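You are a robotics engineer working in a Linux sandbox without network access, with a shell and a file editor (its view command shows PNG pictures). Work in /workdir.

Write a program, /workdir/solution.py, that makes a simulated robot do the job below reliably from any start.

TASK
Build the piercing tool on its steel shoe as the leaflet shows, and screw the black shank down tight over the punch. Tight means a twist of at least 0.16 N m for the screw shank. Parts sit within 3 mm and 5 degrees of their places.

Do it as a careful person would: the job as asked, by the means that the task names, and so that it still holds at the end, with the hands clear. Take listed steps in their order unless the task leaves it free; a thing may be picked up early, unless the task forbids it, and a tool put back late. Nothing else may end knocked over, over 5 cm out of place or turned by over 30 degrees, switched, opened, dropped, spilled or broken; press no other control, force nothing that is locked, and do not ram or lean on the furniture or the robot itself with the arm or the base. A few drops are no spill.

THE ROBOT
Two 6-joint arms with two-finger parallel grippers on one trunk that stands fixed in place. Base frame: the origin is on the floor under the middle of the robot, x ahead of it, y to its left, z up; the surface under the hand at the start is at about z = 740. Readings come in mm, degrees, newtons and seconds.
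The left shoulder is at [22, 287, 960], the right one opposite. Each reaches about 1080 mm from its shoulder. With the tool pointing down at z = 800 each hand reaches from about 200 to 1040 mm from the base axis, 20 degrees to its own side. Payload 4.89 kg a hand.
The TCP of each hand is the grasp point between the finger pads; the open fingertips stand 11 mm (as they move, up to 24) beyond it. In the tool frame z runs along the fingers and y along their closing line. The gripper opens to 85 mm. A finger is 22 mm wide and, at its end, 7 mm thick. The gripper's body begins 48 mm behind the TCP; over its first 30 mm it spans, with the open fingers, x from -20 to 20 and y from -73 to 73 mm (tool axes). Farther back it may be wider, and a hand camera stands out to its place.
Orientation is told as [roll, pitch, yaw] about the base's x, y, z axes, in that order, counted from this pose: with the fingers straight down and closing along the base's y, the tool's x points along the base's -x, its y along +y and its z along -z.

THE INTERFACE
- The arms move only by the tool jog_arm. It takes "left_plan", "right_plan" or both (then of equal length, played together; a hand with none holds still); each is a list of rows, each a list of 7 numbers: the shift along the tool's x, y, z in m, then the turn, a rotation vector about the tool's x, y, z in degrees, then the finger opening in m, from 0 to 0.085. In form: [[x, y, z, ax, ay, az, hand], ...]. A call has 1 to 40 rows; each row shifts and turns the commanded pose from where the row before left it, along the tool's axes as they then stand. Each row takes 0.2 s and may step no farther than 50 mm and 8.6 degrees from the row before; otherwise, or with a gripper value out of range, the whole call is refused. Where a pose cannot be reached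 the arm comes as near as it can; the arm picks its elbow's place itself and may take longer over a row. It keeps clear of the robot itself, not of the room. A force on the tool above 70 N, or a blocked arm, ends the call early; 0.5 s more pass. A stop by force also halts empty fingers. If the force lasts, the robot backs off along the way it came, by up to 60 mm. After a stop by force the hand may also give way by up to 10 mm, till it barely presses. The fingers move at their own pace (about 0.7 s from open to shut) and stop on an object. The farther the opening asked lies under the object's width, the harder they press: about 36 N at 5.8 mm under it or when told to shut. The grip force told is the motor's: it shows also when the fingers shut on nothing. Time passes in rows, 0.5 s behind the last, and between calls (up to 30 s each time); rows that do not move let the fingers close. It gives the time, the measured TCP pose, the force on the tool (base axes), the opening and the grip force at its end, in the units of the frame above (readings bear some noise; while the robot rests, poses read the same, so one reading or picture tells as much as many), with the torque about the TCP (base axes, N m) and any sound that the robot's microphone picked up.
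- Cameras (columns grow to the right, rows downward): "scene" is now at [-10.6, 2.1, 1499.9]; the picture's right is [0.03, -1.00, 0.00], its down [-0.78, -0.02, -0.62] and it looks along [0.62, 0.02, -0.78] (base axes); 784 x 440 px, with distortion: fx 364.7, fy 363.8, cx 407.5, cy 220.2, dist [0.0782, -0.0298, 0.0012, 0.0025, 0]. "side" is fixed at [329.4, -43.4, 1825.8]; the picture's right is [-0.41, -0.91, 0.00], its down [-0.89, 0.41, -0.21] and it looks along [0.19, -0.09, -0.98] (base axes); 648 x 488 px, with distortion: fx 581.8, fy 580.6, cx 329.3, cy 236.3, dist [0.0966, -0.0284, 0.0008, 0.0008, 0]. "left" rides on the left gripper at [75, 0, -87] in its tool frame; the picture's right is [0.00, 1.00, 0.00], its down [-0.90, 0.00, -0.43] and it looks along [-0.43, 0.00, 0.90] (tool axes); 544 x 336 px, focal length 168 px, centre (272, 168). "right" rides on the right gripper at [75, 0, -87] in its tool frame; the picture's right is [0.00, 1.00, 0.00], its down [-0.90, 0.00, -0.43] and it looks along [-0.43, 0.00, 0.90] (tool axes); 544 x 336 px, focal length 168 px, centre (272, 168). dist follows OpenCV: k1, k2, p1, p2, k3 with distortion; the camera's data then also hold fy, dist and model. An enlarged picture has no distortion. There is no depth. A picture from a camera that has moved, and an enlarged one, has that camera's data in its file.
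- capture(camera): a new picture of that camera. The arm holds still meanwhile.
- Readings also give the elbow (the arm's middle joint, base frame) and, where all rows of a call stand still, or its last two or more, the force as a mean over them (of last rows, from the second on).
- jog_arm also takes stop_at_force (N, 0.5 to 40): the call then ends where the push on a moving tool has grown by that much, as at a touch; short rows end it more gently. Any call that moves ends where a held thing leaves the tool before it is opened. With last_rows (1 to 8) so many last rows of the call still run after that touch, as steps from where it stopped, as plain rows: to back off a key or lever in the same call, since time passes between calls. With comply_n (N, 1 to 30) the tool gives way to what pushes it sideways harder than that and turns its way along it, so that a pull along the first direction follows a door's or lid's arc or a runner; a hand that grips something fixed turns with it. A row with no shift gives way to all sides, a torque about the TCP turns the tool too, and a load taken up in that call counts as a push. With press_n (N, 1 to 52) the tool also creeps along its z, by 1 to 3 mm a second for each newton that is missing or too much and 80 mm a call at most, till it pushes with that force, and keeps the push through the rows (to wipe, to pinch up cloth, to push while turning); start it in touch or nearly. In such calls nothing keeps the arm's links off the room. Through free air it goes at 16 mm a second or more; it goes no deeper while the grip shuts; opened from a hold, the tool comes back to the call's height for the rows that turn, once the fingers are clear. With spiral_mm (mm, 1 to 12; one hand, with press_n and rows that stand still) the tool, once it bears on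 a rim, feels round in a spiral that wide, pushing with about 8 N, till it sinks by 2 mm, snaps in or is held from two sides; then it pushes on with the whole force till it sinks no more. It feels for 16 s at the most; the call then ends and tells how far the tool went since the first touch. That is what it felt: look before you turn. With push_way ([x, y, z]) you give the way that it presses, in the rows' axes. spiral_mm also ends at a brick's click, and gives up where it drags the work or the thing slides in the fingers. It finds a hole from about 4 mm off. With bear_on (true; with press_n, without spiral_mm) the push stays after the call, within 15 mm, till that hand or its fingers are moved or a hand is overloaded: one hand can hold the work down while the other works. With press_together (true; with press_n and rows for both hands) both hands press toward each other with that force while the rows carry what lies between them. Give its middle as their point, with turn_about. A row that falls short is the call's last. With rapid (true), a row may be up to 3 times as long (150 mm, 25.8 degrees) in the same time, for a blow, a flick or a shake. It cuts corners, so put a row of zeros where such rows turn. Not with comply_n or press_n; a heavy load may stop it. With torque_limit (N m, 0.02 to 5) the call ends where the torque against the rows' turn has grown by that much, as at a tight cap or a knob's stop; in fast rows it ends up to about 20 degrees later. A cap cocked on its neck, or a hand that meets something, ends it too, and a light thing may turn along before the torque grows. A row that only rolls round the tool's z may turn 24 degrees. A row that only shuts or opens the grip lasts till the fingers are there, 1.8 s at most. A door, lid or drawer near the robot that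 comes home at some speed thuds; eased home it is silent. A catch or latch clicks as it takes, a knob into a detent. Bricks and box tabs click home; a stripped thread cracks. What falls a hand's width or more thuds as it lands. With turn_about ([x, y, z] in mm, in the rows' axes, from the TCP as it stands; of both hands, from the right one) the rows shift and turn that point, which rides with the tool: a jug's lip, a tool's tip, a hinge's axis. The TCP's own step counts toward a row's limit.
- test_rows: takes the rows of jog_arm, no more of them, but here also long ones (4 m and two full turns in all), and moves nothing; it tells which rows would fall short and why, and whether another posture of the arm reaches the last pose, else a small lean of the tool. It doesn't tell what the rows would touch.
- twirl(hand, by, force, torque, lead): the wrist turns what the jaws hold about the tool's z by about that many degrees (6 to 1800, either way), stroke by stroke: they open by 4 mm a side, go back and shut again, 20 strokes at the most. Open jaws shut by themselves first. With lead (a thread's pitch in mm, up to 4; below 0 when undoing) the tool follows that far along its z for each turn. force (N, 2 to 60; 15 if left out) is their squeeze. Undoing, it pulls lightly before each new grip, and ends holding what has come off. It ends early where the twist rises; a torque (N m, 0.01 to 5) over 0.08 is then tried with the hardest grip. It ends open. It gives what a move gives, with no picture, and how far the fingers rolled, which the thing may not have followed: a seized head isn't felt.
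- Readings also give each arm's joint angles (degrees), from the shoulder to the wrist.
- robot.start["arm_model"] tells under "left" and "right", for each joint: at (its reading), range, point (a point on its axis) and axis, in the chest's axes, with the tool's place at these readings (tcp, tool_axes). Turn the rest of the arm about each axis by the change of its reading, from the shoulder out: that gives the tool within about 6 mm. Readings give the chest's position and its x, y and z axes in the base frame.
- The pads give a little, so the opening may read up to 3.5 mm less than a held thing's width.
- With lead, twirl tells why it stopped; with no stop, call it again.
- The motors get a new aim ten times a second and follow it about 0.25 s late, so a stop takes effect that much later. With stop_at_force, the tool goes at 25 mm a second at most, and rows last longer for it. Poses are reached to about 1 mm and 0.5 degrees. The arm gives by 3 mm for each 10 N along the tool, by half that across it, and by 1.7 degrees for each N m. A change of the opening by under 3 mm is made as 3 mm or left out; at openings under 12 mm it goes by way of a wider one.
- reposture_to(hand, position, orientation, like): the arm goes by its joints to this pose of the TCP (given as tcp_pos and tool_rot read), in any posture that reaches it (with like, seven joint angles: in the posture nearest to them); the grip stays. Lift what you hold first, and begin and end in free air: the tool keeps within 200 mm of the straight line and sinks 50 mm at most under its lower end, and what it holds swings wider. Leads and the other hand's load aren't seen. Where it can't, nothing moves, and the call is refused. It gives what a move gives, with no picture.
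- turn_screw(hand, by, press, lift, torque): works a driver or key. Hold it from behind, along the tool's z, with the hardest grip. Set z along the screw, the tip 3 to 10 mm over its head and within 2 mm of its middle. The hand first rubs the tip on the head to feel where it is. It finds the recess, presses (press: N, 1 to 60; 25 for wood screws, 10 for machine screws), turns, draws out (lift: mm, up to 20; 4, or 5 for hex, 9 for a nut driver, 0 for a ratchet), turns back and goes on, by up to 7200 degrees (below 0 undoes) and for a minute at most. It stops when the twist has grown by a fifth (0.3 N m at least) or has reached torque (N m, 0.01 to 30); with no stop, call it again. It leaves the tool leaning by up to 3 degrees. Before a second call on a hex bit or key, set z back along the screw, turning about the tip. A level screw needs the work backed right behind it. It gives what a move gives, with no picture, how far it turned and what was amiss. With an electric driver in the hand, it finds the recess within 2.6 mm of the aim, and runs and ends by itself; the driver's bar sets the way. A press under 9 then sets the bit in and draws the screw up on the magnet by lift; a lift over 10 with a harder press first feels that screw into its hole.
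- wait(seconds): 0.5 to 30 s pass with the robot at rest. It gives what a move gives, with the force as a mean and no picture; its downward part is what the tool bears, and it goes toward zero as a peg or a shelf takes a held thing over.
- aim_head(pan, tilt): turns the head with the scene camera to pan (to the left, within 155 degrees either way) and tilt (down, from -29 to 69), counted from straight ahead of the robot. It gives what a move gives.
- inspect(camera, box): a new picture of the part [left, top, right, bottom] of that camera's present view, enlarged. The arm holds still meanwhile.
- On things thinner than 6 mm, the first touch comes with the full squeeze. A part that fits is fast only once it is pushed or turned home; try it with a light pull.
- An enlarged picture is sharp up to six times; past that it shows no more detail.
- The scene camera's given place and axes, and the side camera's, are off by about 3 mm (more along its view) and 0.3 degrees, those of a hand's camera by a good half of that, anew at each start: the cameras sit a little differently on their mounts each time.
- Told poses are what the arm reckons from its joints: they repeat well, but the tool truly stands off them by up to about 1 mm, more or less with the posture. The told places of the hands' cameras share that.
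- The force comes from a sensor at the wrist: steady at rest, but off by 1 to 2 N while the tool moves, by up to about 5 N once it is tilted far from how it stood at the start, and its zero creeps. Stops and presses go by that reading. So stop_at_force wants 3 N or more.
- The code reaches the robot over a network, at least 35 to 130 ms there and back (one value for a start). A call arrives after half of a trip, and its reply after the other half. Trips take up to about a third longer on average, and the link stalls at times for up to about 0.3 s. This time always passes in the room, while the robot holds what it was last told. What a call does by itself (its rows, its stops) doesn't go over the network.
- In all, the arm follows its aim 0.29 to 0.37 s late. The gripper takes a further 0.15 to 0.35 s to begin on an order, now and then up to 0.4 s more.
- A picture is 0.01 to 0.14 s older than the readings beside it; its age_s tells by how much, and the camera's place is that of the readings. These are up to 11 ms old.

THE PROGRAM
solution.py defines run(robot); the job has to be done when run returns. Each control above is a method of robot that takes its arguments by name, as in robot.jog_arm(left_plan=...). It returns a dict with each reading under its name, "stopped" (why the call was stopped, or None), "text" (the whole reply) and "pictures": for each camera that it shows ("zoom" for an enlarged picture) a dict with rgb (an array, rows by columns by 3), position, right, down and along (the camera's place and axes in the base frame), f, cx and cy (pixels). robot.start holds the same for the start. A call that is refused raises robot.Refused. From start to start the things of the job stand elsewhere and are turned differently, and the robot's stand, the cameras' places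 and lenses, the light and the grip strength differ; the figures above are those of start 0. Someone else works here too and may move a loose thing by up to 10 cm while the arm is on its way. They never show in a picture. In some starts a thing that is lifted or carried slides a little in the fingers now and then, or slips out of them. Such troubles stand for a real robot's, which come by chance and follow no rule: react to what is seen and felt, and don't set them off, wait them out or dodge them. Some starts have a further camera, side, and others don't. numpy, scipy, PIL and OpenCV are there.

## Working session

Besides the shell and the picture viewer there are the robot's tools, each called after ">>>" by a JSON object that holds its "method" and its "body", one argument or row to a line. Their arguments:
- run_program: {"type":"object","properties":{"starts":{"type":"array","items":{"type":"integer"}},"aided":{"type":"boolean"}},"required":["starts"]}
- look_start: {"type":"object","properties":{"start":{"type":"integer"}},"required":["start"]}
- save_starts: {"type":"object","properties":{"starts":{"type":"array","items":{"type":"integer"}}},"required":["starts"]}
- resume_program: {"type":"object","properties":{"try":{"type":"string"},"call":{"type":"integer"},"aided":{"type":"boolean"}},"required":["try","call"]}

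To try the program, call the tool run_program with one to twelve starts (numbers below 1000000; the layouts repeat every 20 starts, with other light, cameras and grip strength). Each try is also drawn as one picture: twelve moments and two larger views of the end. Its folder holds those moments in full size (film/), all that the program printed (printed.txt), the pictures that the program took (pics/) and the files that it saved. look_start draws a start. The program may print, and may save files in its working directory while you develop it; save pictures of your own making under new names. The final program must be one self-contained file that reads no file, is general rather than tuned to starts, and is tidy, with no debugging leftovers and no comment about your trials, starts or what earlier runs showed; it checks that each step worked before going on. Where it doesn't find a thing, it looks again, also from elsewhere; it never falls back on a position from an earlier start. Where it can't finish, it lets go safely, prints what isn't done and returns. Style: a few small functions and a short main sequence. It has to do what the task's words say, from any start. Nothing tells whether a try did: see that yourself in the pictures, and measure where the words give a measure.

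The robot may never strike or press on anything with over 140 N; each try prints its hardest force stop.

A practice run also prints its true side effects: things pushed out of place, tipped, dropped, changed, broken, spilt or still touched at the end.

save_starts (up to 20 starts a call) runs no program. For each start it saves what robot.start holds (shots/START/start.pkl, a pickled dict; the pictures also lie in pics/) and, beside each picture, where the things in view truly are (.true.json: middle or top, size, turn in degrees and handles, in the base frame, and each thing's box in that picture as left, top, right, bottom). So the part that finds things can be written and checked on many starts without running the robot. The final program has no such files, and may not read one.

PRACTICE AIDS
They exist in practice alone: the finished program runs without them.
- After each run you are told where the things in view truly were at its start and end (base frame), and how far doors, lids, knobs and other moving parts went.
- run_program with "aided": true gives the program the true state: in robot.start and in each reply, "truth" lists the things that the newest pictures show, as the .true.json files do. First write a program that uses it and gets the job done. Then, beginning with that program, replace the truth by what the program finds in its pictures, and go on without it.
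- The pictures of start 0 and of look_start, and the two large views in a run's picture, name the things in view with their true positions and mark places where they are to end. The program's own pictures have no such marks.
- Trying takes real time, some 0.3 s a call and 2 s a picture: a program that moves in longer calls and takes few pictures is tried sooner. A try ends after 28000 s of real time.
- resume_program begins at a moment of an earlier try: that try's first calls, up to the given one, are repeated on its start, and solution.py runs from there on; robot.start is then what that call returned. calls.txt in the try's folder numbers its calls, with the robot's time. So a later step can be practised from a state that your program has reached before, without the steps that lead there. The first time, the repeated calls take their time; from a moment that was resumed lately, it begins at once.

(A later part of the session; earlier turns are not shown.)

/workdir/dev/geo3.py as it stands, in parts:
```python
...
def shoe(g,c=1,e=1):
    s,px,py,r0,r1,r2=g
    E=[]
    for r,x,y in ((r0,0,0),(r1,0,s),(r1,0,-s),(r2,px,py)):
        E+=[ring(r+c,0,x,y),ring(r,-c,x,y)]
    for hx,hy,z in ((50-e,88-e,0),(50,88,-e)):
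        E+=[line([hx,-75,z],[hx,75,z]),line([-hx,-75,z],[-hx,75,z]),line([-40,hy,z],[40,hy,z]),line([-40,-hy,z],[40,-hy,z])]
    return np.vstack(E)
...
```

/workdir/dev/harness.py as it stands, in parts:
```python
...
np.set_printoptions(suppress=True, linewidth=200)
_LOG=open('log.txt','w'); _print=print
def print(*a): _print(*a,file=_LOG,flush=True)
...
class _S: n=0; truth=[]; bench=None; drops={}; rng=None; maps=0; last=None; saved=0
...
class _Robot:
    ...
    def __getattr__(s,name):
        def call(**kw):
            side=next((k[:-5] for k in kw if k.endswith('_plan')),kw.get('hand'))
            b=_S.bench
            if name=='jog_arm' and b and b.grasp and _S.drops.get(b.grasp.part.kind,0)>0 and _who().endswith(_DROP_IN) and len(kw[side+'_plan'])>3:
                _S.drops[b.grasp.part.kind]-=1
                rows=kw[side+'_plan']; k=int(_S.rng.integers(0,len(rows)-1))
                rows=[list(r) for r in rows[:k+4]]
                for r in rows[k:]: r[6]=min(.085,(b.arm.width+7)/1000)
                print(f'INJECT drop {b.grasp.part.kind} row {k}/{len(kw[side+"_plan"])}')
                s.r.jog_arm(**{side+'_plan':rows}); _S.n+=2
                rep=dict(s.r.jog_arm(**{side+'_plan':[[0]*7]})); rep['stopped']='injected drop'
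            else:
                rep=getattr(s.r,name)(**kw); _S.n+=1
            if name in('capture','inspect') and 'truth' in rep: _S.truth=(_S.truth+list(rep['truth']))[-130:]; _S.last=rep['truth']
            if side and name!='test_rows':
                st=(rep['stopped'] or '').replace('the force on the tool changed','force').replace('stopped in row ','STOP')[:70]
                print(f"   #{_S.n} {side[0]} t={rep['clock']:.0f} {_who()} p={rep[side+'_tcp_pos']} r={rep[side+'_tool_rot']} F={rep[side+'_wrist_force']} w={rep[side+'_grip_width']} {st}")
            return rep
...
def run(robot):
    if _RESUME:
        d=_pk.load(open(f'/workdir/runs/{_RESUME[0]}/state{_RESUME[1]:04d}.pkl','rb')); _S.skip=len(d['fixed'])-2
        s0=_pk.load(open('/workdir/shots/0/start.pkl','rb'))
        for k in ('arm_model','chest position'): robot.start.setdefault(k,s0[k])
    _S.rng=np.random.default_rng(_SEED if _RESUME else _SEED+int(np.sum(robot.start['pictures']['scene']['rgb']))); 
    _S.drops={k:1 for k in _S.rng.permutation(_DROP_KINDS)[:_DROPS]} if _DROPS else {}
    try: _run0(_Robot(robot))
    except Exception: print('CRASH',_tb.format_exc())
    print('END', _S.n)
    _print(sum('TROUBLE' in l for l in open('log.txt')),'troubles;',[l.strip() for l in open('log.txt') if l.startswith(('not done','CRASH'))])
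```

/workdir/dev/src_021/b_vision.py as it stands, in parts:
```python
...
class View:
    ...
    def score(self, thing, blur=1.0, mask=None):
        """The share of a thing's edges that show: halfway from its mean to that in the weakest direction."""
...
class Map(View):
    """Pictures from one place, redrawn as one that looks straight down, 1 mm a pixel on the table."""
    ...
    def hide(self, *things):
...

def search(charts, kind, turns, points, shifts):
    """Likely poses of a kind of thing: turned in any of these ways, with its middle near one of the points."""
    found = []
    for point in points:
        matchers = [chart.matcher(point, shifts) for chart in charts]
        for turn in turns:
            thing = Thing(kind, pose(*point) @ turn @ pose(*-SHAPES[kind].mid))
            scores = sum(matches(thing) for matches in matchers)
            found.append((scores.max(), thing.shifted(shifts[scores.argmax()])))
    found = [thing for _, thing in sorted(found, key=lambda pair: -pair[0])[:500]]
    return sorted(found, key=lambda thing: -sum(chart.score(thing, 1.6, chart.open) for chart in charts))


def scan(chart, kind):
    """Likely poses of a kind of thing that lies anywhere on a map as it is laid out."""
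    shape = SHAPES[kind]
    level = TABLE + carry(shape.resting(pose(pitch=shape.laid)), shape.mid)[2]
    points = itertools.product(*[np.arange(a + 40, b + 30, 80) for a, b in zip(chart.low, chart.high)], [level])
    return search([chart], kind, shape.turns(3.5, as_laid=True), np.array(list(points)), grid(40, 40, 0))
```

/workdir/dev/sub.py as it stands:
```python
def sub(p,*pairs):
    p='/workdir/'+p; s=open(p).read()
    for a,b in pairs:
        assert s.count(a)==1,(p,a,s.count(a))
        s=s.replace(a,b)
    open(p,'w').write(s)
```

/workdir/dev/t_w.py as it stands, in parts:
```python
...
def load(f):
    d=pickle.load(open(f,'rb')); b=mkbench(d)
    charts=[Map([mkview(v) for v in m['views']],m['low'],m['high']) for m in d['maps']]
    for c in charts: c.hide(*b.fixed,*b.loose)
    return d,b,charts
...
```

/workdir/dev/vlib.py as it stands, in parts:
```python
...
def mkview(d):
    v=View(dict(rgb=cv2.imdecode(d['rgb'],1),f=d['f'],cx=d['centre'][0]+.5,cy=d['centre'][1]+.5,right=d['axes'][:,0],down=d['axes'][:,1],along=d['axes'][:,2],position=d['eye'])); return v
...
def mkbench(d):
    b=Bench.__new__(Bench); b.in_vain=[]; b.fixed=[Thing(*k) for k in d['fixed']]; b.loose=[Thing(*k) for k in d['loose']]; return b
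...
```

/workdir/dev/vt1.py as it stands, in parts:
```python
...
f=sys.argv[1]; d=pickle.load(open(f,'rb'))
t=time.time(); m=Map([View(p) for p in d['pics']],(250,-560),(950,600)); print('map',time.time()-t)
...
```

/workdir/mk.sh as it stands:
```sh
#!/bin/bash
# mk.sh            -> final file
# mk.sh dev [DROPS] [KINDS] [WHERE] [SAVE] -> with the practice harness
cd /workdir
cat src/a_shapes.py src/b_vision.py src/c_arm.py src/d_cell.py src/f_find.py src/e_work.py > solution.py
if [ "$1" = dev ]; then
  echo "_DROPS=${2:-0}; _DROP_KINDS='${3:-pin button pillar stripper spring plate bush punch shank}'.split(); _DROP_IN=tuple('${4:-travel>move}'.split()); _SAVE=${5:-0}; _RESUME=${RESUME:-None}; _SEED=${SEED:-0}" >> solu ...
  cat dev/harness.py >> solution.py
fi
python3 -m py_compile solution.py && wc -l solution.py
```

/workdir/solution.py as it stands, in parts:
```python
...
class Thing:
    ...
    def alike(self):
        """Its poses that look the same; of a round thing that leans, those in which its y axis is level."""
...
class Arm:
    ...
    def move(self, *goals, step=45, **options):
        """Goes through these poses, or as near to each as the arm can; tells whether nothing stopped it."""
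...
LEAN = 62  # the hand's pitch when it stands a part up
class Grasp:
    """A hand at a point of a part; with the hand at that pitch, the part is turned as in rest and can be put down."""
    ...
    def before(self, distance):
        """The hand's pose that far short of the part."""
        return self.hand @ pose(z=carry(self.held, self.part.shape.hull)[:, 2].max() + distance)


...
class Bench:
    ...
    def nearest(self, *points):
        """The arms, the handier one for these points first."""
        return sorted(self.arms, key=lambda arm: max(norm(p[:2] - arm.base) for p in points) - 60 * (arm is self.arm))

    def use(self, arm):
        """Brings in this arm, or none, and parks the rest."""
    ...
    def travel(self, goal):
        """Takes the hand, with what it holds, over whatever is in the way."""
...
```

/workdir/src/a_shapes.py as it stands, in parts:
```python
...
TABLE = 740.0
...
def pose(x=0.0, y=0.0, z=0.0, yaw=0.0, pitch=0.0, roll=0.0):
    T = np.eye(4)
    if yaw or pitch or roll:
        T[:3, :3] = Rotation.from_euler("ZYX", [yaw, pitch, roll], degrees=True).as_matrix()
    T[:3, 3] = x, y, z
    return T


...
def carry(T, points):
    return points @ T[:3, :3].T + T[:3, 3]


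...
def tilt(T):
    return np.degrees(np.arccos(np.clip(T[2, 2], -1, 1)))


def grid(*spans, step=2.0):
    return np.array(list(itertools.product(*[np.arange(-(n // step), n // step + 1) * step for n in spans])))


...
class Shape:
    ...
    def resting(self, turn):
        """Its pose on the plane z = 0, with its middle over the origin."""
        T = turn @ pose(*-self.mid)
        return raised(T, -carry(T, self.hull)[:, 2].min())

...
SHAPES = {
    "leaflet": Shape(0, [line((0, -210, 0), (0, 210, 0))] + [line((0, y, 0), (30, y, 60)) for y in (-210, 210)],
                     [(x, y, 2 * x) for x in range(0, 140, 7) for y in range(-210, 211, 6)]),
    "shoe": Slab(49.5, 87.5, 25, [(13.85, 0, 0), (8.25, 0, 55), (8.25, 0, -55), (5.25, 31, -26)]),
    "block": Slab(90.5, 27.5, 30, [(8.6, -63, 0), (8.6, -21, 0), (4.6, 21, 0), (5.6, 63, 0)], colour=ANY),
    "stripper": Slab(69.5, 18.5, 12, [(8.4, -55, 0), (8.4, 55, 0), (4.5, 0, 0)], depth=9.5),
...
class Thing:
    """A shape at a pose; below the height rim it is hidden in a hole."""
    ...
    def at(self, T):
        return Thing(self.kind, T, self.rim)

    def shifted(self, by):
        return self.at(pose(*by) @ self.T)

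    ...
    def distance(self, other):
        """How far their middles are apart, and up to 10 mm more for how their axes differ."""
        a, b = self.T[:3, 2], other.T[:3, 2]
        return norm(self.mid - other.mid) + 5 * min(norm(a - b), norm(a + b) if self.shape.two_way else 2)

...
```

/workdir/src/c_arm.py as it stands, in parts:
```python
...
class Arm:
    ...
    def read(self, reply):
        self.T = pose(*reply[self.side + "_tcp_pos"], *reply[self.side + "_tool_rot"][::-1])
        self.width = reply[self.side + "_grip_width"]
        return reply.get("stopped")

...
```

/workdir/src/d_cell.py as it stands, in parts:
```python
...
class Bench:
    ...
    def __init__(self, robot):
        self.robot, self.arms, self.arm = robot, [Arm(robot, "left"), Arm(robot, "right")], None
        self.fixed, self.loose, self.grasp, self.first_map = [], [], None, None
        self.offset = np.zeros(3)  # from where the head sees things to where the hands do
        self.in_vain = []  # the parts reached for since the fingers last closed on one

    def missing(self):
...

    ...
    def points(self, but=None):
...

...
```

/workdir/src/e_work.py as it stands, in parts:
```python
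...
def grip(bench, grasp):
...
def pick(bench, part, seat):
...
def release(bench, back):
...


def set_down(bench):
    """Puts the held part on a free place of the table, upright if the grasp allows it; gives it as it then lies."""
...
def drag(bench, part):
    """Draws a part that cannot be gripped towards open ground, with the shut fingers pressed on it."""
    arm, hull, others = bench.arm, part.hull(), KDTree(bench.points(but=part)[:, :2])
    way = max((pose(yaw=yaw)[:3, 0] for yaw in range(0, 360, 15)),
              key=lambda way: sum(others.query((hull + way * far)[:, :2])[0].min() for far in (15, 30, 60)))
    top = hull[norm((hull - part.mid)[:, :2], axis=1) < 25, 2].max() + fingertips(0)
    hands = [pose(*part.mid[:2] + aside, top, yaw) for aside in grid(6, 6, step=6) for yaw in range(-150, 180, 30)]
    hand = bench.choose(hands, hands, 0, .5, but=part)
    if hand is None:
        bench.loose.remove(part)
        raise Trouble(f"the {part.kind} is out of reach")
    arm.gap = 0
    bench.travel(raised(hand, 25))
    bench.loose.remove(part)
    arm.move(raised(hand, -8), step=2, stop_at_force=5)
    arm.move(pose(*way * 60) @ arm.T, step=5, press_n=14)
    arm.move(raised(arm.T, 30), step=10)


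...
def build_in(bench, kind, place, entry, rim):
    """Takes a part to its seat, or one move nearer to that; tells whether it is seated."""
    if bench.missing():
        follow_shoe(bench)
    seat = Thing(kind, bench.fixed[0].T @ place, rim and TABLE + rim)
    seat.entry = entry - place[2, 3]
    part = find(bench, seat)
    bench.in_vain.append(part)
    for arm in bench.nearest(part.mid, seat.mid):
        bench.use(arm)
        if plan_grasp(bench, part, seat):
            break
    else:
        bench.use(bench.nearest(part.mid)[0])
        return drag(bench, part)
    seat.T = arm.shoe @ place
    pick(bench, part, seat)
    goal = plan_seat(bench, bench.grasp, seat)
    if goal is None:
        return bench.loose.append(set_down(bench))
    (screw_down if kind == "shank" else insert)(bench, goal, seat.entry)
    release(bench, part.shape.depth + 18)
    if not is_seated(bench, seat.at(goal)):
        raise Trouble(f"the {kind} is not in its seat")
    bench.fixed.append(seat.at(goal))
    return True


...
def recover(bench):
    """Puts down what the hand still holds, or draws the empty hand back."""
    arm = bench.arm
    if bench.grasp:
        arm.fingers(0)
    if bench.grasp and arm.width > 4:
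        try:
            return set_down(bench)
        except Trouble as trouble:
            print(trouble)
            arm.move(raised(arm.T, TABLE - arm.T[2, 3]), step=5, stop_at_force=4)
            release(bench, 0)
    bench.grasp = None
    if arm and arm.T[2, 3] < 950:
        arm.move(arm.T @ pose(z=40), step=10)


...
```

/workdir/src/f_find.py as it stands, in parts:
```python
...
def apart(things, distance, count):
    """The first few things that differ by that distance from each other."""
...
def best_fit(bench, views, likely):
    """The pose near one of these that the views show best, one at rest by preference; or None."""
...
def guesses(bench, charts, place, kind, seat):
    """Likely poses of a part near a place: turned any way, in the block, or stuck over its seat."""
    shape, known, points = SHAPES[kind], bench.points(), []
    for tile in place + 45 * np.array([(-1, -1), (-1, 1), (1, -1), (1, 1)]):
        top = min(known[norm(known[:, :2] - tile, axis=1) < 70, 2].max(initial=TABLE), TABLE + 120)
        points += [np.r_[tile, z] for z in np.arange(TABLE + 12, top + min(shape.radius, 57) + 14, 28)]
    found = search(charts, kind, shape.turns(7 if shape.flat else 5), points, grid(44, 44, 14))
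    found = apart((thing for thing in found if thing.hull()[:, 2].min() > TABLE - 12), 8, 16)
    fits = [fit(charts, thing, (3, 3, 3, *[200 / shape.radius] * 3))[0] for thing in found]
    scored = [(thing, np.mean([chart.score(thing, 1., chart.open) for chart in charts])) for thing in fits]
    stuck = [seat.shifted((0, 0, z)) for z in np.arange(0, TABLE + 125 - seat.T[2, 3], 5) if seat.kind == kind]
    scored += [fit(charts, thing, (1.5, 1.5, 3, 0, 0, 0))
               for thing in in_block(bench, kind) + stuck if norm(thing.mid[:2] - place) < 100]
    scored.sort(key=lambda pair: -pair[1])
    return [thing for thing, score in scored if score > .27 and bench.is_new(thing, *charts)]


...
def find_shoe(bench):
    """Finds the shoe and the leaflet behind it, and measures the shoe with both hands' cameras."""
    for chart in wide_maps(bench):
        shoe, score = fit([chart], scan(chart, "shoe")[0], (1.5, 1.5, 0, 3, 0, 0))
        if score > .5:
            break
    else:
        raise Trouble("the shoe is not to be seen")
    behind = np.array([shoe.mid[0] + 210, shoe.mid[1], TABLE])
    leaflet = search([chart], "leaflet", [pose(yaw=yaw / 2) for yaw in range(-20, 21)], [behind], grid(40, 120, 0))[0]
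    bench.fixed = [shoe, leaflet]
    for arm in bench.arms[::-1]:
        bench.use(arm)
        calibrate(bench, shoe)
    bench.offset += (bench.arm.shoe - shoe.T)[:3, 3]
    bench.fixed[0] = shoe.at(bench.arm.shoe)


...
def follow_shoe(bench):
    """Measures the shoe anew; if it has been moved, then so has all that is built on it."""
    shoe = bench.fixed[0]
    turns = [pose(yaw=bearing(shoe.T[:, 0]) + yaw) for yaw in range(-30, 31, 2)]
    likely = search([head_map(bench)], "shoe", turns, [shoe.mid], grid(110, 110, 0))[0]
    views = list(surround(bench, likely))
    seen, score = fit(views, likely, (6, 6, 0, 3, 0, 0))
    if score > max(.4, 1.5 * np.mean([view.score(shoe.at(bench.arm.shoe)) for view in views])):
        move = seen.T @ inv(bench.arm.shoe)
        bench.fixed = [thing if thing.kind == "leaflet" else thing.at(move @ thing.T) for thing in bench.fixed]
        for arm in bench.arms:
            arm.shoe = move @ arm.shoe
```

View /tmp/m.png

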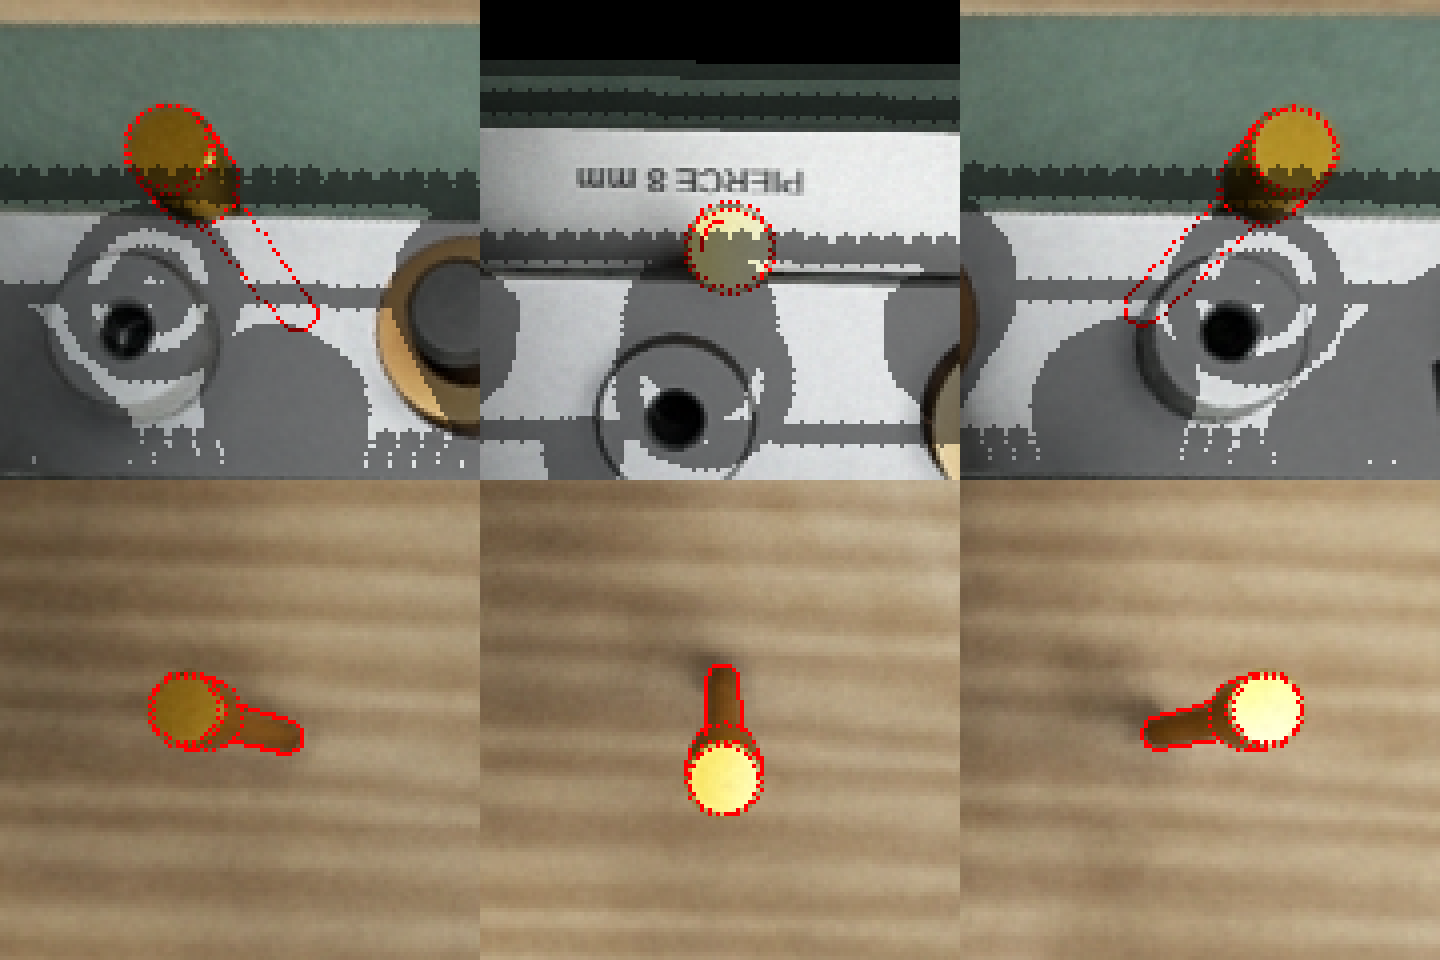

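```bash
cd /workdir && python3 - <<'E'
exec(open('dev/sub.py').read())
sub('src/b_vision.py',
('''def search(charts, kind, turns, points, shifts):
    """Likely poses of a kind of thing: turned in any of these ways, with its middle near one of the points."""
''','''def slid(thing, shift, depth):
    """A thing shifted, and leaned so that it keeps its look from an eye that far above it."""
    hull = thing.hull() - thing.mid
    lean = np.eye(4)
    lean[:3, :3] = Rotation.align_vectors(hull - hull[:, 2:] * shift * (1, 1, 0) / depth, hull)[0].as_matrix()
    return thing.at(pose(*thing.mid + shift) @ lean @ pose(*-thing.mid) @ thing.T)


def search(charts, kind, turns, points, shifts, may_lean=False):
    """Likely poses of a kind of thing: turned in any of these ways, with its middle near one of the points."""
'''),
('''            found.append((scores.max(), thing.shifted(shifts[scores.argmax()])))
    found = [thing for _, thing in sorted(found, key=lambda pair: -pair[0])[:500]]
''','''            found.append((scores.max(), thing, shifts[scores.argmax()]))
    found = [slid(thing, shift, charts[0].eye[2] - thing.mid[2]) if may_lean else thing.shifted(shift)
             for _, thing, shift in sorted(found, key=lambda entry: -entry[0])[:500]]
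'''))
sub('src/f_find.py',('points, grid(44, 44, 14))','points, grid(44, 44, 14), may_lean=True)'))
E
cat > dev/b4.py <<'E'
exec(open('dev/vlib.py').read()); cv2.setNumThreads(1)
from multiprocessing import Pool
_s=search
def one(f):
    global search
    if isinstance(f,tuple):
        d=pickle.load(open(f'runs/{f[0]}.pkl','rb')); b=mkbench(d); kind=f[1]; G=Thing(kind,pose(*f[2])@pose(pitch=f[3])@pose(*-SHAPES[kind].mid)); name=f[0]
        charts=[Map([mkview(v) for v in m['views']],m['low'],m['high']) for m in d['maps']]; mid=(charts[0].low+charts[0].high)/2
    else:
        d=pickle.load(open(f,'rb')); run=f[:-10]; s=pickle.load(open(run+'scatter.pkl','rb')); kind=d['kind']; G=Thing(kind,d['T']); name=f[14:-4]
        b=mkbench(s); b.loose=[t for t in b.loose if t.shape.flat]; mid=d['mid']
        for g in glob.glob(run+'part??.pkl'):
            if g!=f: e=pickle.load(open(g,'rb')); b.loose.append(Thing(e['kind'],e['T']))
        charts=[Map([mkview(v)],d['mid']-100,d['mid']+100) for v in d['wide']]
    for ch in charts: ch.hide(*b.fixed,*b.loose)
    seat=Thing('leaflet',pose(0,0,2000)); out=[]; S=lambda t:np.mean([ch.score(t,1.,ch.open) for ch in charts])
    for lean in (True,False)[:int(os.environ.get('N',2))]:
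        search=lambda *a,may_lean=False:_s(*a,may_lean=lean)
        t0=time.time(); got=guesses(b,charts,mid,kind,seat)
        out.append(' '.join(f'{S(t):.2f}/{t.distance(G):.0f}' for t in apart(got,30,2)))
    print(name,kind,round(tilt(G.T)),'| new',' | old '.join(out),round(time.time()-t0),flush=True)
fs=[f for f in sorted(glob.glob('runs/019_*/part??.pkl')) if (lambda d:d['kind'] in sys.argv[1:] and not 85<tilt(d['T'])<95 or d['kind']=='pillar' and 'pillar' in sys.argv)(pickle.load(open(f,'rb')))]
fs=[('023_start34/wide0878','punch',(610,-116,812),0),('023_start34/wide0784','punch',(440,-119,777),0)]+fs
print(len(fs)); Pool(2).map(one,fs,1)
E
export OMP_NUM_THREADS=1; time timeout 570 python3 dev/b4.py punch pin pillar
```

```text
19
023_start34/wide0784 punch 0 | new 0.78/0 0.37/31 | old 0.47/22 0.45/26 40
023_start34/wide0878 punch 0 | new 0.43/15 | old  100
1/part03 pillar 89 | new 0.55/2 0.28/42 | old 0.54/2 0.28/41 83
1/part06 pillar 90 | new 0.61/1 0.34/94 | old 0.61/1 0.29/95 68
1/part10 punch 63 | new 0.69/1 0.43/47 | old 0.71/1 0.45/31 47
12/part03 pillar 90 | new 0.61/1 0.45/101 | old 0.60/1 0.45/101 101
real	9m30.014s
user	0m0.376s
sys	0m0.215s
```

```bash
cd /workdir && ps aux --sort=-%cpu | head -5 | cut -c1-150; uptime
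```

```text
USER       PID %CPU %MEM    VSZ   RSS TTY      STAT START   TIME COMMAND
root         1  0.5  0.3  66240 13540 ?        S<Ll Dec26   3:52 /process_api --firecracker-init --addr 0.0.0.0:2024 --max-ws-buffer-size 32768 --bloc
root      6383  0.4  0.0      0     0 ?        I    02:31   0:36 [kdamond.0]
root        43  0.0  0.0      0     0 ?        SN   Dec26   0:11 [khugepaged]
 04:56:18 up 12:20,  0 users,  load average: 1.45, 1.70, 1.29
```

```bash
cd /workdir && python3 - <<'E'
exec(open('dev/sub.py').read())
sub('src/b_vision.py',
('''def search(charts, kind, turns, points, shifts, may_lean=False):
    """Likely poses of a kind of thing: turned in any of these ways, with its middle near one of the points."""
    found = []
    for point in points:
''','''def search(charts, kind, places, shifts, may_lean=False):
    """Likely poses of a kind of thing; each place is a point near its middle, and the turns it may have there."""
    found = []
    for point, turns in places:
'''),
('''    return search([chart], kind, shape.turns(3.5, as_laid=True), np.array(list(points)), grid(40, 40, 0))''',
'''    turns = shape.turns(3.5, as_laid=True)
    return search([chart], kind, [(np.array(point), turns) for point in points], grid(40, 40, 0))'''))
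sub('src/f_find.py',
('''    shape, known, points = SHAPES[kind], bench.points(), []
''','''    shape, known, places = SHAPES[kind], bench.points(), []
    turns = [(turn, carry(shape.resting(turn), shape.mid)[2]) for turn in shape.turns(7 if shape.flat else 5)]
'''),
('''        points += [np.r_[tile, z] for z in np.arange(TABLE + 12, top + min(shape.radius, 57) + 14, 28)]
    found = search(charts, kind, shape.turns(7 if shape.flat else 5), points, grid(44, 44, 14), may_lean=True)
''','''        places += [(np.r_[tile, z], [turn for turn, rise in turns if TABLE - 15 < z - rise < top + 15])
                   for z in np.arange(TABLE + 12, top + shape.radius + 14, 28)]
    found = search(charts, kind, places, grid(44, 44, 14), may_lean=True)
'''),
('''    leaflet = search([chart], "leaflet", [pose(yaw=yaw / 2) for yaw in range(-20, 21)], [behind], grid(40, 120, 0))[0]
''','''    turns = [pose(yaw=yaw / 2) for yaw in range(-20, 21)]
    leaflet = search([chart], "leaflet", [(behind, turns)], grid(40, 120, 0))[0]
'''),
('''"shoe", turns, [shoe.mid], grid''','''"shoe", [(shoe.mid, turns)], grid'''),
('max(.4, 1.5 * np.mean','max(.2, 1.5 * np.mean'))
sub('src/d_cell.py',
('''        self.fixed, self.loose, self.grasp, self.first_map = [], [], None, None
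''','''        self.fixed, self.loose, self.grasp, self.first_map, self.in_doubt = [], [], None, None, False
'''))
sub('src/e_work.py',
('''    if bench.missing():
        follow_shoe(bench)
''','''    if bench.in_doubt:
        follow_shoe(bench)
'''),
('''    (screw_down if kind == "shank" else insert)(bench, goal, seat.entry)
''','''    bench.in_doubt = True
    (screw_down if kind == "shank" else insert)(bench, goal, seat.entry)
'''),
('''    bench.fixed.append(seat.at(goal))
''','''    bench.in_doubt = False
    bench.fixed.append(seat.at(goal))
'''),
('''            return set_down(bench)
''','''            return bench.loose.append(set_down(bench))
'''))
E
sed -i 's/search=lambda \*a,may_lean=False:_s(\*a,may_lean=lean)/search=lambda *a,may_lean=False:_s(*a,may_lean=lean)/' dev/b4.py
export OMP_NUM_THREADS=1; (N=1 python3 dev/b4.py punch pin pillar bush spring button shank > /tmp/b4.txt 2>&1 &) ; sleep 560; cat /tmp/b4.txt
```

```text
51
023_start34/wide0784 punch 0 | new 0.78/0 0.37/31 30
023_start34/wide0878 punch 0 | new 0.43/15 72
1/part03 pillar 89 | new 0.55/2 43
1/part05 bush 73 | new 0.74/1 28
1/part07 spring 0 | new 0.92/0 19
1/part06 pillar 90 | new 0.61/1 0.34/94 48
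1/part08 bush 179 | new 0.81/21 29
1/part10 punch 63 | new 0.69/1 0.43/47 45
12/part00 button 0 | new 0.74/1 20
1/part11 shank 101 | new 0.56/1 40
12/part05 bush 178 | new 0.84/18 21
12/part03 pillar 90 | new 0.61/1 0.45/101 44
12/part11 shank 102 | new 0.64/0 40
12/part06 pillar 90 | new 0.56/3 81
14/part02 shank 102 | new 0.60/1 24
14/part04 button 56 | new 0.54/6 16
14/part08 spring 0 | new 0.89/0 17
14/part09 bush 1 | new 0.94/1 21
14/part07 pillar 90 | new 0.41/10 68
14/part12 bush 0 | new 0.89/1 26
17/part00 button 1 | new 0.90/0 18
14/part10 pillar 90 | new 0.60/2 63
17/part05 bush 73 | new 0.67/1 30
17/part06 pillar 90 | new 0.66/1 47
17/part07 spring 180 | new 0.88/1 21
17/part08 bush 73 | new 0.68/1 25
17/part11 shank 101 | new 0.57/1 63
2/part03 pillar 90 | new 0.50/3 0.47/86 49
2/part04 spring 0 | new 0.84/0 20
```

```bash
cd /workdir && sleep 330; tail -n +31 /tmp/b4.txt; cat > dev/b5.py <<'E'
exec(open('dev/vlib.py').read()); cv2.setNumThreads(1)
from multiprocessing import Pool
def one(f):
    f=f'runs/019_start{f}.pkl'; d=pickle.load(open(f,'rb')); run=f[:-10]; s=pickle.load(open(run+'scatter.pkl','rb')); kind=d['kind']; G=Thing(kind,d['T']); name=f[14:-4]
    b=mkbench(s); b.loose=[t for t in b.loose if t.shape.flat]; mid=d['mid']
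    charts=[Map([mkview(v)],d['mid']-100,d['mid']+100) for v in d['wide']]
    for ch in charts: ch.hide(*b.fixed,*b.loose)
    seat=Thing('leaflet',pose(0,0,2000)); S=lambda t:np.mean([ch.score(t,1.,ch.open) for ch in charts])
    got=guesses(b,charts,mid,kind,seat); likely=apart((t for t in got if t.distance(got[0])<30),4,6)
    part=best_fit(b,[mkview(v) for v in d['close']],likely)
    print(name,kind,d['truth']['centre'],d['truth']['tilt'],[f'{S(t):.2f}/{t.distance(G):.0f}/{tilt(t.T):.0f}' for t in likely],'->',part and (part.mid.round(),round(tilt(part.T))),flush=True)
Pool(2).map(one,sys.argv[1:],1)
E
```

```text
2/part07 spring 0 | new 0.91/0 16
2/part06 pillar 91 | new 0.54/1 0.45/73 33
2/part08 bush 179 | new 0.87/18 22
2/part11 shank 102 | new 0.62/2 25
4/part04 spring 0 | new 0.84/0 14
4/part05 bush 1 | new 0.93/1 23
4/part03 pillar 90 | new 0.45/1 61
4/part08 bush 1 | new 0.79/1 22
4/part06 pillar 90 | new 0.44/5 0.31/82 64
4/part11 shank 100 | new 0.58/0 33
6/part00 button 1 | new 0.85/0 19
6/part05 bush 1 | new 0.78/0 29
6/part03 pillar 90 | new 0.56/1 57
6/part11 shank 101 | new 0.59/2 43
8/part00 button 1 | new 0.84/1 16
6/part06 pillar 90 | new 0.37/13 0.30/25 82
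8/part01 pin 116 | new 0.62/4 8
8/part05 bush 1 | new 0.74/0 23
8/part06 pillar 90 | new 0.54/6 50
```

```bash
cd /workdir && sleep 45; tail -n 3 /tmp/b4.txt; OMP_NUM_THREADS=1 python3 dev/b5.py 1/part08 12/part05 2/part08 14/part07 6/part06 4/part06 8/part06 14/part04
```

```text
8/part03 pillar 90 | new 0.59/2 96
8/part08 bush 1 | new 0.84/0 27
8/part11 shank 102 | new 0.67/0 0.32/37 26
12/part05 bush [570.0, 84.0, 751.0] 180 ['0.84/18/7', '0.82/17/14', '0.81/1/179', '0.80/16/14', '0.78/18/23', '0.77/17/28'] -> (array([571.,  82., 752.]), 180)
1/part08 bush [470.0, -264.0, 751.0] 180 ['0.81/21/6', '0.79/1/180', '0.75/6/172', '0.70/5/166', '0.70/20/30', '0.68/19/30'] -> (array([ 470., -264.,  752.]), 180)
2/part08 bush [509.0, -111.0, 751.0] 180 ['0.87/18/7', '0.83/19/24', '0.82/1/179', '0.80/16/27', '0.77/13/19', '0.77/4/165'] -> (array([ 508., -111.,  752.]), 180)
14/part07 pillar [767.0, 114.0, 748.0] 90 ['0.41/10/85', '0.40/6/90', '0.39/11/87', '0.39/18/88', '0.36/14/79', '0.32/34/90'] -> (array([766., 114., 748.]), 90)
4/part06 pillar [613.0, 22.0, 748.0] 90 ['0.47/49/90', '0.37/46/89'] -> (array([584.,   3., 773.]), 90)
6/part06 pillar [840.0, 165.0, 748.0] 90 ['0.37/13/84', '0.34/19/71', '0.33/9/81', '0.32/8/86', '0.30/22/88'] -> (array([840., 167., 748.]), 90)
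14/part04 button [634.0, -128.0, 773.0] 57 ['0.54/6/65'] -> (array([ 634., -128.,  775.]), 56)
8/part06 pillar [771.0, 38.0, 748.0] 90 ['0.54/6/90', '0.41/14/90', '0.39/9/79', '0.37/11/86'] -> (array([771.,  38., 748.]), 90)
```

```bash
cd /workdir && python3 - <<'E'
exec(open('dev/sub.py').read())
sub('src/e_work.py',
('''    if bench.in_doubt:
        follow_shoe(bench)
''','''    if bench.in_doubt:
        follow_shoe(bench)
        bench.in_doubt = False
'''))
sub('dev/harness.py',
('''        def call(**kw):
''','''        def call(**kw):
            if _S.n>_LIMIT or _time.time()-_T0>_SECONDS: raise SystemError('watchdog')
'''),
('''_LOG=open(''','''_T0=_time.time(); _LIMIT=1100; _SECONDS=2400
_LOG=open('''))
sub('dev/harness.py',("print('END', _S.n)","print('END', _S.n, round(_time.time()-_T0), 's real', round(_time.process_time()), 's cpu')"))
E
cat > dev/t_paths.py <<'E'

# practice: forces the rare paths
_once=set()
def _first(key):
    new=key not in _once; _once.add(key); return new
_A=lambda b:bool(b.fixed[0].mid[0]>_XSPLIT)
_plan=plan_grasp
def plan_grasp(bench,part,seat):
    if not _A(bench) and part.kind in _DRAG and ('dragged',part.kind) not in _once: return None
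    return _plan(bench,part,seat)
_drag=drag
def drag(bench,part):
    _once.add(('dragged',part.kind)); print('DRAG',part.kind,part.mid.round()); _drag(bench,part)
_seated=is_seated
def is_seated(bench,part):
    ok=_seated(bench,part)
    return False if part.kind=='shank' and not _A(bench) and _first('unscrew') else ok
_begin3=begin
def begin(bench):
    global grasps
    _begin3(bench)
    if not _A(bench): return True
    g0=grasps; part=next(t for t in bench.loose if t.kind=='plate'); seat=Thing('plate',pose(600,0,800)); seat.entry=10
    sideways=[pose(yaw=yaw,pitch=pitch) for yaw in (-90,90) for pitch in (-90,90)]
    for point,rests in (((0,0,7),sideways),((0,0,7),[pose(pitch=180)])):
        def grasps(part,floor): yield [g for g in (Grasp(way,floor,point,LEAN,r) for way in part.alike() for r in rests) if g.is_sound]
        bench.use(bench.nearest(part.mid)[0]); pick(bench,part,seat); part=set_down(bench); bench.loose.append(part)
    grasps=g0; bench.loose.remove(part); print('FLIPPED',part.mid); return True
_square=square_up
def square_up(bench):
    if _A(bench) and _first('twist'):
        arm=bench.arm; T=arm.shoe@pose(0,0,83,90*arm.sign); g=Grasp(Thing('plate',T),bench.floor,(0,0,6)); arm.gap=g.gap=g.width+14
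        bench.travel(g.before(70)); grip(bench,g); arm.move(arm.T@pose(yaw=3.5),step=1); release(bench,60); print('TWISTED')
    return _square(bench)
E
./mk.sh dev && echo "_XSPLIT=660; _DRAG=('stripper','shank','button')" >> solution.py && cat dev/t_paths.py >> solution.py; python3 - <<'E'
import json,glob
for s in (15,16,17,18,19,4,6,7):
    for f in glob.glob(f'/workdir/shots/{s}/pics/*scene.true.json'):
        d=json.load(open(f)); d=d if isinstance(d,list) else d.get('things',d)
        print(s,[ (t['name'],t.get('centre',t.get('middle'))) for t in d if t['name'] in('die shoe','punch plate')])
E
```

```text
1348 solution.py
15 [('punch plate', [679.0, -71.0, 751.0]), ('die shoe', [585.0, 25.0, 753.0])]
16 [('punch plate', [772.0, -224.0, 751.0]), ('die shoe', [635.0, 25.0, 753.0])]
17 [('punch plate', [613.0, -285.0, 751.0]), ('die shoe', [585.0, -125.0, 753.0])]
18 [('punch plate', [782.0, -126.0, 751.0]), ('die shoe', [685.0, -25.0, 753.0])]
19 [('punch plate', [749.0, -395.0, 751.0]), ('die shoe', [635.0, -125.0, 753.0])]
4 [('punch plate', [607.0, -259.0, 751.0]), ('die shoe', [585.0, -75.0, 753.0])]
6 [('punch plate', [642.0, -227.0, 751.0]), ('die shoe', [685.0, 75.0, 753.0])]
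7 [('punch plate', [670.0, -349.0, 751.0]), ('die shoe', [635.0, -75.0, 753.0])]
```

>>> {"method": "run_program", "body": {
  "starts": [37,38],
  "aided": true
}}

```text
start 37: the program ran to its end; ended at 1446 s after 597 calls; force stops 0; side effects: none; picture: runs/024_start37/film.png
truly, at the start (base frame, mm): die button middle [551.0, 99.0, 752.0], turned -104.0 degrees; stop pin middle [738.0, 34.0, 775.0], turned -81.0 degrees; stripper plate middle [314.0, 52.0, 746.0], turned -81.0 degrees; guide pillar middle [719.0, 159.0, 802.0], turned -81.0 degrees; die spring middle [418.0, -95.0, 756.0], turned 27.0 degrees; guide bush middle [383.0, -12.0, 751.0], turned 54.0 degrees; guide pillar middle [725.0, 117.0, 802.0], turned -81.0 degrees; die spring middle [518.0, 30.0, 756.0], turned -132.0 degrees; guide bush middle [702.0, -178.0, 751.0], turned 19.0 degrees; punch plate middle [613.0, -285.0, 751.0], turned 8.0 degrees; piercing punch middle [732.0, 76.0, 783.0], turned -81.0 degrees; screw shank middle [725.0, -64.0, 757.0], turned 174.0 degrees; die shoe middle [585.0, -125.0, 753.0], turned -90.0 degrees; leaflet middle [896.0, -129.0, 873.0], turned -89.0 degrees; pillar block middle [729.0, 96.0, 755.0], turned -81.0 degrees; barrel nut middle [625.0, -585.0, 768.0], turned -90.0 degrees
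truly, at the end (base frame, mm): die button middle [585.0, -125.0, 767.0], turned -101.0 degrees; stop pin middle [616.0, -151.0, 766.0], turned -16.0 degrees; stripper plate middle [585.0, -125.0, 785.0], turned -89.0 degrees; guide pillar middle [585.0, -70.0, 802.0], turned -72.0 degrees; die spring middle [585.0, -180.0, 807.0], turned 27.0 degrees; guide bush middle [585.0, -70.0, 835.0], turned 55.0 degrees; guide pillar middle [585.0, -180.0, 802.0], turned -135.0 degrees; die spring middle [585.0, -70.0, 807.0], turned -131.0 degrees; guide bush middle [584.0, -181.0, 836.0], turned -8.0 degrees; punch plate middle [585.0, -126.0, 834.0], turned -91.0 degrees; piercing punch middle [585.0, -126.0, 820.0], turned -77.0 degrees; screw shank middle [585.0, -126.0, 861.0], turned -84.0 degrees; leaflet middle [714.0, 780.0, 873.0], turned -90.0 degrees; new punch middle [635.0, -971.0, 790.0], turned -90.0 degrees; scrap tray middle [530.0, -995.0, 754.0], turned -90.0 degrees; clamp ring middle [415.0, 655.0, 748.0], turned -70.0 degrees
2 troubles; []

start 38: the program ran to its end; ended at 797 s after 414 calls; force stops 0; side effects: none; picture: runs/024_start38/film.png
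truly, at the start (base frame, mm): die button middle [595.0, -208.0, 752.0], turned -161.0 degrees; stop pin middle [743.0, 149.0, 775.0], turned -84.0 degrees; stripper plate middle [491.0, 67.0, 746.0], turned -146.0 degrees; guide pillar middle [729.0, 274.0, 802.0], turned -84.0 degrees; die spring middle [608.0, 286.0, 756.0], turned -47.0 degrees; guide bush middle [730.0, -286.0, 751.0], turned 98.0 degrees; guide pillar middle [734.0, 232.0, 802.0], turned -84.0 degrees; die spring middle [597.0, -43.0, 756.0], turned -165.0 degrees; guide bush middle [804.0, -267.0, 751.0], turned -64.0 degrees; punch plate middle [782.0, -126.0, 751.0], turned 91.0 degrees; piercing punch middle [738.0, 190.0, 783.0], turned -84.0 degrees; screw shank middle [665.0, -193.0, 757.0], turned -5.0 degrees; pillar block middle [736.0, 211.0, 755.0], turned -84.0 degrees; die shoe middle [685.0, -25.0, 753.0], turned -90.0 degrees; core pin middle [615.0, 689.0, 779.0], turned -90.0 degrees; barrel nut middle [725.0, -485.0, 768.0], turned -90.0 degrees
truly, at the end (base frame, mm): die button middle [595.0, -208.0, 752.0], turned -161.0 degrees; stop pin middle [743.0, 149.0, 775.0], turned -84.0 degrees; stripper plate middle [491.0, 67.0, 746.0], turned -146.0 degrees; guide pillar middle [729.0, 274.0, 802.0], turned -84.0 degrees; die spring middle [608.0, 286.0, 756.0], turned -47.0 degrees; guide bush middle [730.0, -286.0, 751.0], turned 98.0 degrees; guide pillar middle [734.0, 232.0, 802.0], turned -84.0 degrees; die spring middle [597.0, -43.0, 756.0], turned -165.0 degrees; guide bush middle [804.0, -267.0, 751.0], turned -64.0 degrees; punch plate middle [782.0, -126.0, 751.0], turned 91.0 degrees; piercing punch middle [738.0, 190.0, 783.0], turned -84.0 degrees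; screw shank middle [665.0, -193.0, 757.0], turned -5.0 degrees; clamp ring middle [515.0, 755.0, 748.0], turned -70.0 degrees; core pin middle [615.0, 689.0, 779.0], turned -90.0 degrees; scrap tray middle [630.0, -895.0, 754.0], turned -90.0 degrees; pin block middle [615.0, 710.0, 753.0], turned -90.0 degrees
10 troubles; ['not done: pin, button, pillar, pillar, stripper, spring, spring, plate, bush, bush, punch, shank']
```

```bash
cd /workdir; for r in 024_start37 024_start38; do echo == $r; grep -E "DRAG|drag>|twirl|FLIP|TWIST|SHOE|TROUBLE|^=====|EXAM.*YES|CRASH|END|square" runs/$r/log.txt | cut -c1-200 | awk '/^=====/{h=$0;next} {if(h){print h;h=""} print}' | head -50; done
```

```text
== 024_start37
===== button #63
DRAG button [550.  96. 752.]
   #69 l t=163 drag>drag>travel>move p=[543.1, 90.0, 814.3] r=[-0.3, 0.1, -0.1] F=[0.1, 0.4, 0.0] w=0.0 
   #70 l t=166 drag>drag>move p=[544.0, 90.0, 788.0] r=[0.2, 0.1, -0.1] F=[0.7, 0.6, 0.3] w=0.0 STOP16 (left hand): force by as much as was asked; the commanded pose 
   #71 l t=170 drag>drag>move p=[560.7, 145.0, 788.0] r=[-0.2, -0.2, -0.1] F=[-1.5, -5.4, 14.0] w=0.0 
   #72 l t=171 drag>drag>move p=[559.2, 147.3, 812.2] r=[-0.2, -0.2, -0.1] F=[0.5, -0.1, -0.8] w=0.0 
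===== button #72
  EXAM#100 button YES 0.84 [567 152 752] tilt 0 err=[-0.   1.5  0. ] tilt=0 0.84@1 0.83@0 0.83@0 0.81@0 0.81@0
TROUBLE <run_path>.Trouble: the button is not where it was seen
===== button #108
  EXAM#136 button YES 0.83 [510  94 752] tilt 0 err=[-0.6  1.3  0. ] tilt=0 0.83@1 0.83@1 0.83@0 0.82@0 0.82@0
===== stripper #206
DRAG stripper [314.  49. 746.]
   #212 l t=403 drag>drag>travel>move p=[306.8, 43.1, 802.8] r=[-0.2, 0.0, -0.2] F=[0.4, 0.0, -0.5] w=0.0 
   #213 l t=407 drag>drag>move p=[308.0, 42.8, 776.2] r=[-0.2, 0.0, -0.2] F=[0.3, 0.1, 0.3] w=0.0 STOP16 (left hand): force by as much as was asked; the commanded pose 
   #214 l t=411 drag>drag>move p=[250.9, 42.1, 776.0] r=[-0.4, -0.4, -0.2] F=[6.6, -0.7, 12.3] w=0.0 
   #215 l t=412 drag>drag>move p=[248.4, 42.3, 800.8] r=[-0.4, -0.4, -0.2] F=[0.5, -0.1, -1.2] w=0.0 
===== stripper #215
  EXAM#245 stripper YES 0.88 [258  50 746] tilt 0 err=[0.3 1.2 0. ] tilt=0 0.88@2 0.87@0 0.87@0 0.87@0 0.87@180
===== shank #400
DRAG shank [725. -66. 757.]
   #408 r t=749 drag>drag>travel>move p=[720.0, -73.2, 827.6] r=[0.0, -0.2, 0.0] F=[-0.2, -0.8, -0.6] w=0.0 
   #409 r t=753 drag>drag>move p=[718.9, -71.6, 799.9] r=[0.1, -0.2, 0.0] F=[0.0, -0.4, -0.3] w=0.0 STOP18 (right hand): force by as much as was asked; the commanded pose
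   #410 r t=756 drag>drag>move p=[705.0, -125.5, 764.0] r=[0.7, -0.3, 0.0] F=[-0.4, 9.2, 14.7] w=0.0 
   #411 r t=758 drag>drag>move p=[703.1, -128.3, 786.6] r=[0.1, -0.2, -0.1] F=[-0.1, -0.7, -1.4] w=0.0 
===== shank #411
  EXAM#439 shank YES 0.72 [725 -74 757] tilt 102 err=[-0.6 -0.4  0. ] tilt=102 0.72@101 0.71@100 0.71@103 0.71@103 0.71@102
===== shank #474
   #492 r t=972 screw_down>twirl p=[584.9, -124.6, 870.3] r=[-0.5, 0.1, -135.4] F=[-0.5, -0.9, -1.1] w=54.4 
   #493 r t=997 screw_down>twirl p=[584.2, -124.4, 870.6] r=[0.0, 0.4, -58.5] F=[-0.3, -0.9, -1.9] w=54.4 the twist at the wrist rose to the torque asked for
TROUBLE <run_path>.Trouble: the shank is not in its seat
===== shank #498
  EXAM#564 shank YES 0.75 [ 585 -124  861] tilt 0 err=[ 0.1 -0.5  0. ] tilt=0 0.75@0 0.74@0 0.74@0 0.74@0 0.74@0
   #575 r t=1278 pick>twirl p=[584.5, -124.8, 873.6] r=[-0.1, 0.6, 170.1] F=[-0.4, -0.7, -1.2] w=54.4 
   #576 r t=1326 pick>twirl p=[584.6, -124.6, 880.6] r=[-0.1, 0.1, 170.0] F=[-0.6, -0.6, -3.8] w=36.0 it has come off its thread and is still held
   #586 r t=1409 screw_down>twirl p=[584.4, -125.1, 872.3] r=[-0.2, 0.0, -135.0] F=[-0.4, -0.4, -1.7] w=54.4 
   #587 r t=1434 screw_down>twirl p=[584.6, -125.0, 872.2] r=[-0.3, -0.2, -60.4] F=[-0.6, -0.8, -1.1] w=54.4 the twist at the wrist rose to the torque asked for
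   #592 r t=1441 square_up>square_up>travel>move p=[585.2, -124.9, 920.5] r=[0.2, 0.2, 0.1] F=[-0.9, -0.7, -0.8] w=66.3 
  FIT#594 square_up bush 0.69 [ 584.9 -180.4  824. ] tilt 0 yaw 0.1 moved=[-0.4 -0.8  0. ] err=[-0.9 -0.6  0.5] tilt=0
  FIT#596 square_up bush 0.75 [585.7 -69.6 824. ] tilt 0 yaw 0.1 moved=[0.6 0.  0. ] err=[-0.7 -0.4 -0.5] tilt=0
END 597 1256 s real 472 s cpu
== 024_start38
TROUBLE <run_path>.Trouble: the plate cannot be gripped
TROUBLE <run_path>.Trouble: the plate cannot be gripped
TROUBLE <run_path>.Trouble: the plate cannot be gripped
TROUBLE <run_path>.Trouble: the plate cannot be gripped
TROUBLE <run_path>.Trouble: the plate cannot be gripped
TROUBLE <run_path>.Trouble: the plate cannot be gripped
TROUBLE <run_path>.Trouble: the plate cannot be gripped
TROUBLE <run_path>.Trouble: the plate cannot be gripped
TROUBLE <run_path>.Trouble: the plate cannot be gripped
TROUBLE <run_path>.Trouble: the plate cannot be gripped
END 414 595 s real 282 s cpu
```

```bash
cd /workdir && python3 - <<'E'
exec(open('dev/sub.py').read())
sub('dev/t_paths.py',("(((0,0,7),sideways),((0,0,7),[pose(pitch=180)]))","(((0,0,7),[pose(pitch=90)]),((0,0,7),[pose(pitch=180)]))"),
("    if not _A(bench): return True\n","    if not _A(bench) or not _first('flip'): return True\n"))
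sub('src/e_work.py',
('''    way = max((pose(yaw=yaw)[:3, 0] for yaw in range(0, 360, 15)),
''','''    ways = [pose(yaw=yaw)[:3, 0] for yaw in range(0, 360, 15)]
    way = max((way for way in ways if way[0] > 0 or part.mid[0] > 420),
'''))
E
./mk.sh dev && echo "_XSPLIT=660; _DRAG=('stripper','shank','button')" >> solution.py && cat dev/t_paths.py >> solution.py
```

```text
1349 solution.py
```

>>> {"method": "run_program", "body": {
  "starts": [38],
  "aided": true
}}

```text
start 38: the program ran to its end; ended at 906 s after 485 calls; force stops 0; side effects: none; picture: runs/025_start38/film.png
truly, at the start (base frame, mm): die button middle [595.0, -208.0, 752.0], turned -161.0 degrees; stop pin middle [743.0, 149.0, 775.0], turned -84.0 degrees; stripper plate middle [491.0, 67.0, 746.0], turned -146.0 degrees; guide pillar middle [729.0, 274.0, 802.0], turned -84.0 degrees; die spring middle [608.0, 286.0, 756.0], turned -47.0 degrees; guide bush middle [730.0, -286.0, 751.0], turned 98.0 degrees; guide pillar middle [734.0, 232.0, 802.0], turned -84.0 degrees; die spring middle [597.0, -43.0, 756.0], turned -165.0 degrees; guide bush middle [804.0, -267.0, 751.0], turned -64.0 degrees; punch plate middle [782.0, -126.0, 751.0], turned 91.0 degrees; piercing punch middle [738.0, 190.0, 783.0], turned -84.0 degrees; screw shank middle [665.0, -193.0, 757.0], turned -5.0 degrees; pillar block middle [736.0, 211.0, 755.0], turned -84.0 degrees; die shoe middle [685.0, -25.0, 753.0], turned -90.0 degrees; core pin middle [615.0, 689.0, 779.0], turned -90.0 degrees; barrel nut middle [725.0, -485.0, 768.0], turned -90.0 degrees
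truly, at the end (base frame, mm): die button middle [685.0, -25.0, 767.0], turned -157.0 degrees; stop pin middle [716.0, -51.0, 766.0], turned -15.0 degrees; stripper plate middle [685.0, -24.0, 785.0], turned -91.0 degrees; guide pillar middle [685.0, 30.0, 802.0], turned -91.0 degrees; die spring middle [686.0, 31.0, 807.0], turned -50.0 degrees; guide bush middle [685.0, -79.0, 835.0], turned 95.0 degrees; guide pillar middle [685.0, -80.0, 802.0], turned -45.0 degrees; die spring middle [685.0, -80.0, 807.0], turned -166.0 degrees; guide bush middle [685.0, 30.0, 835.0], turned -68.0 degrees; punch plate middle [685.0, -24.0, 834.0], turned -90.0 degrees; piercing punch middle [685.0, -24.0, 820.0], turned -86.0 degrees; screw shank middle [685.0, -24.0, 861.0], turned -143.0 degrees; clamp ring middle [515.0, 755.0, 748.0], turned -70.0 degrees; core pin middle [615.0, 689.0, 779.0], turned -90.0 degrees; scrap tray middle [630.0, -895.0, 754.0], turned -90.0 degrees; pin block middle [615.0, 710.0, 753.0], turned -90.0 degrees
0 troubles; []
```

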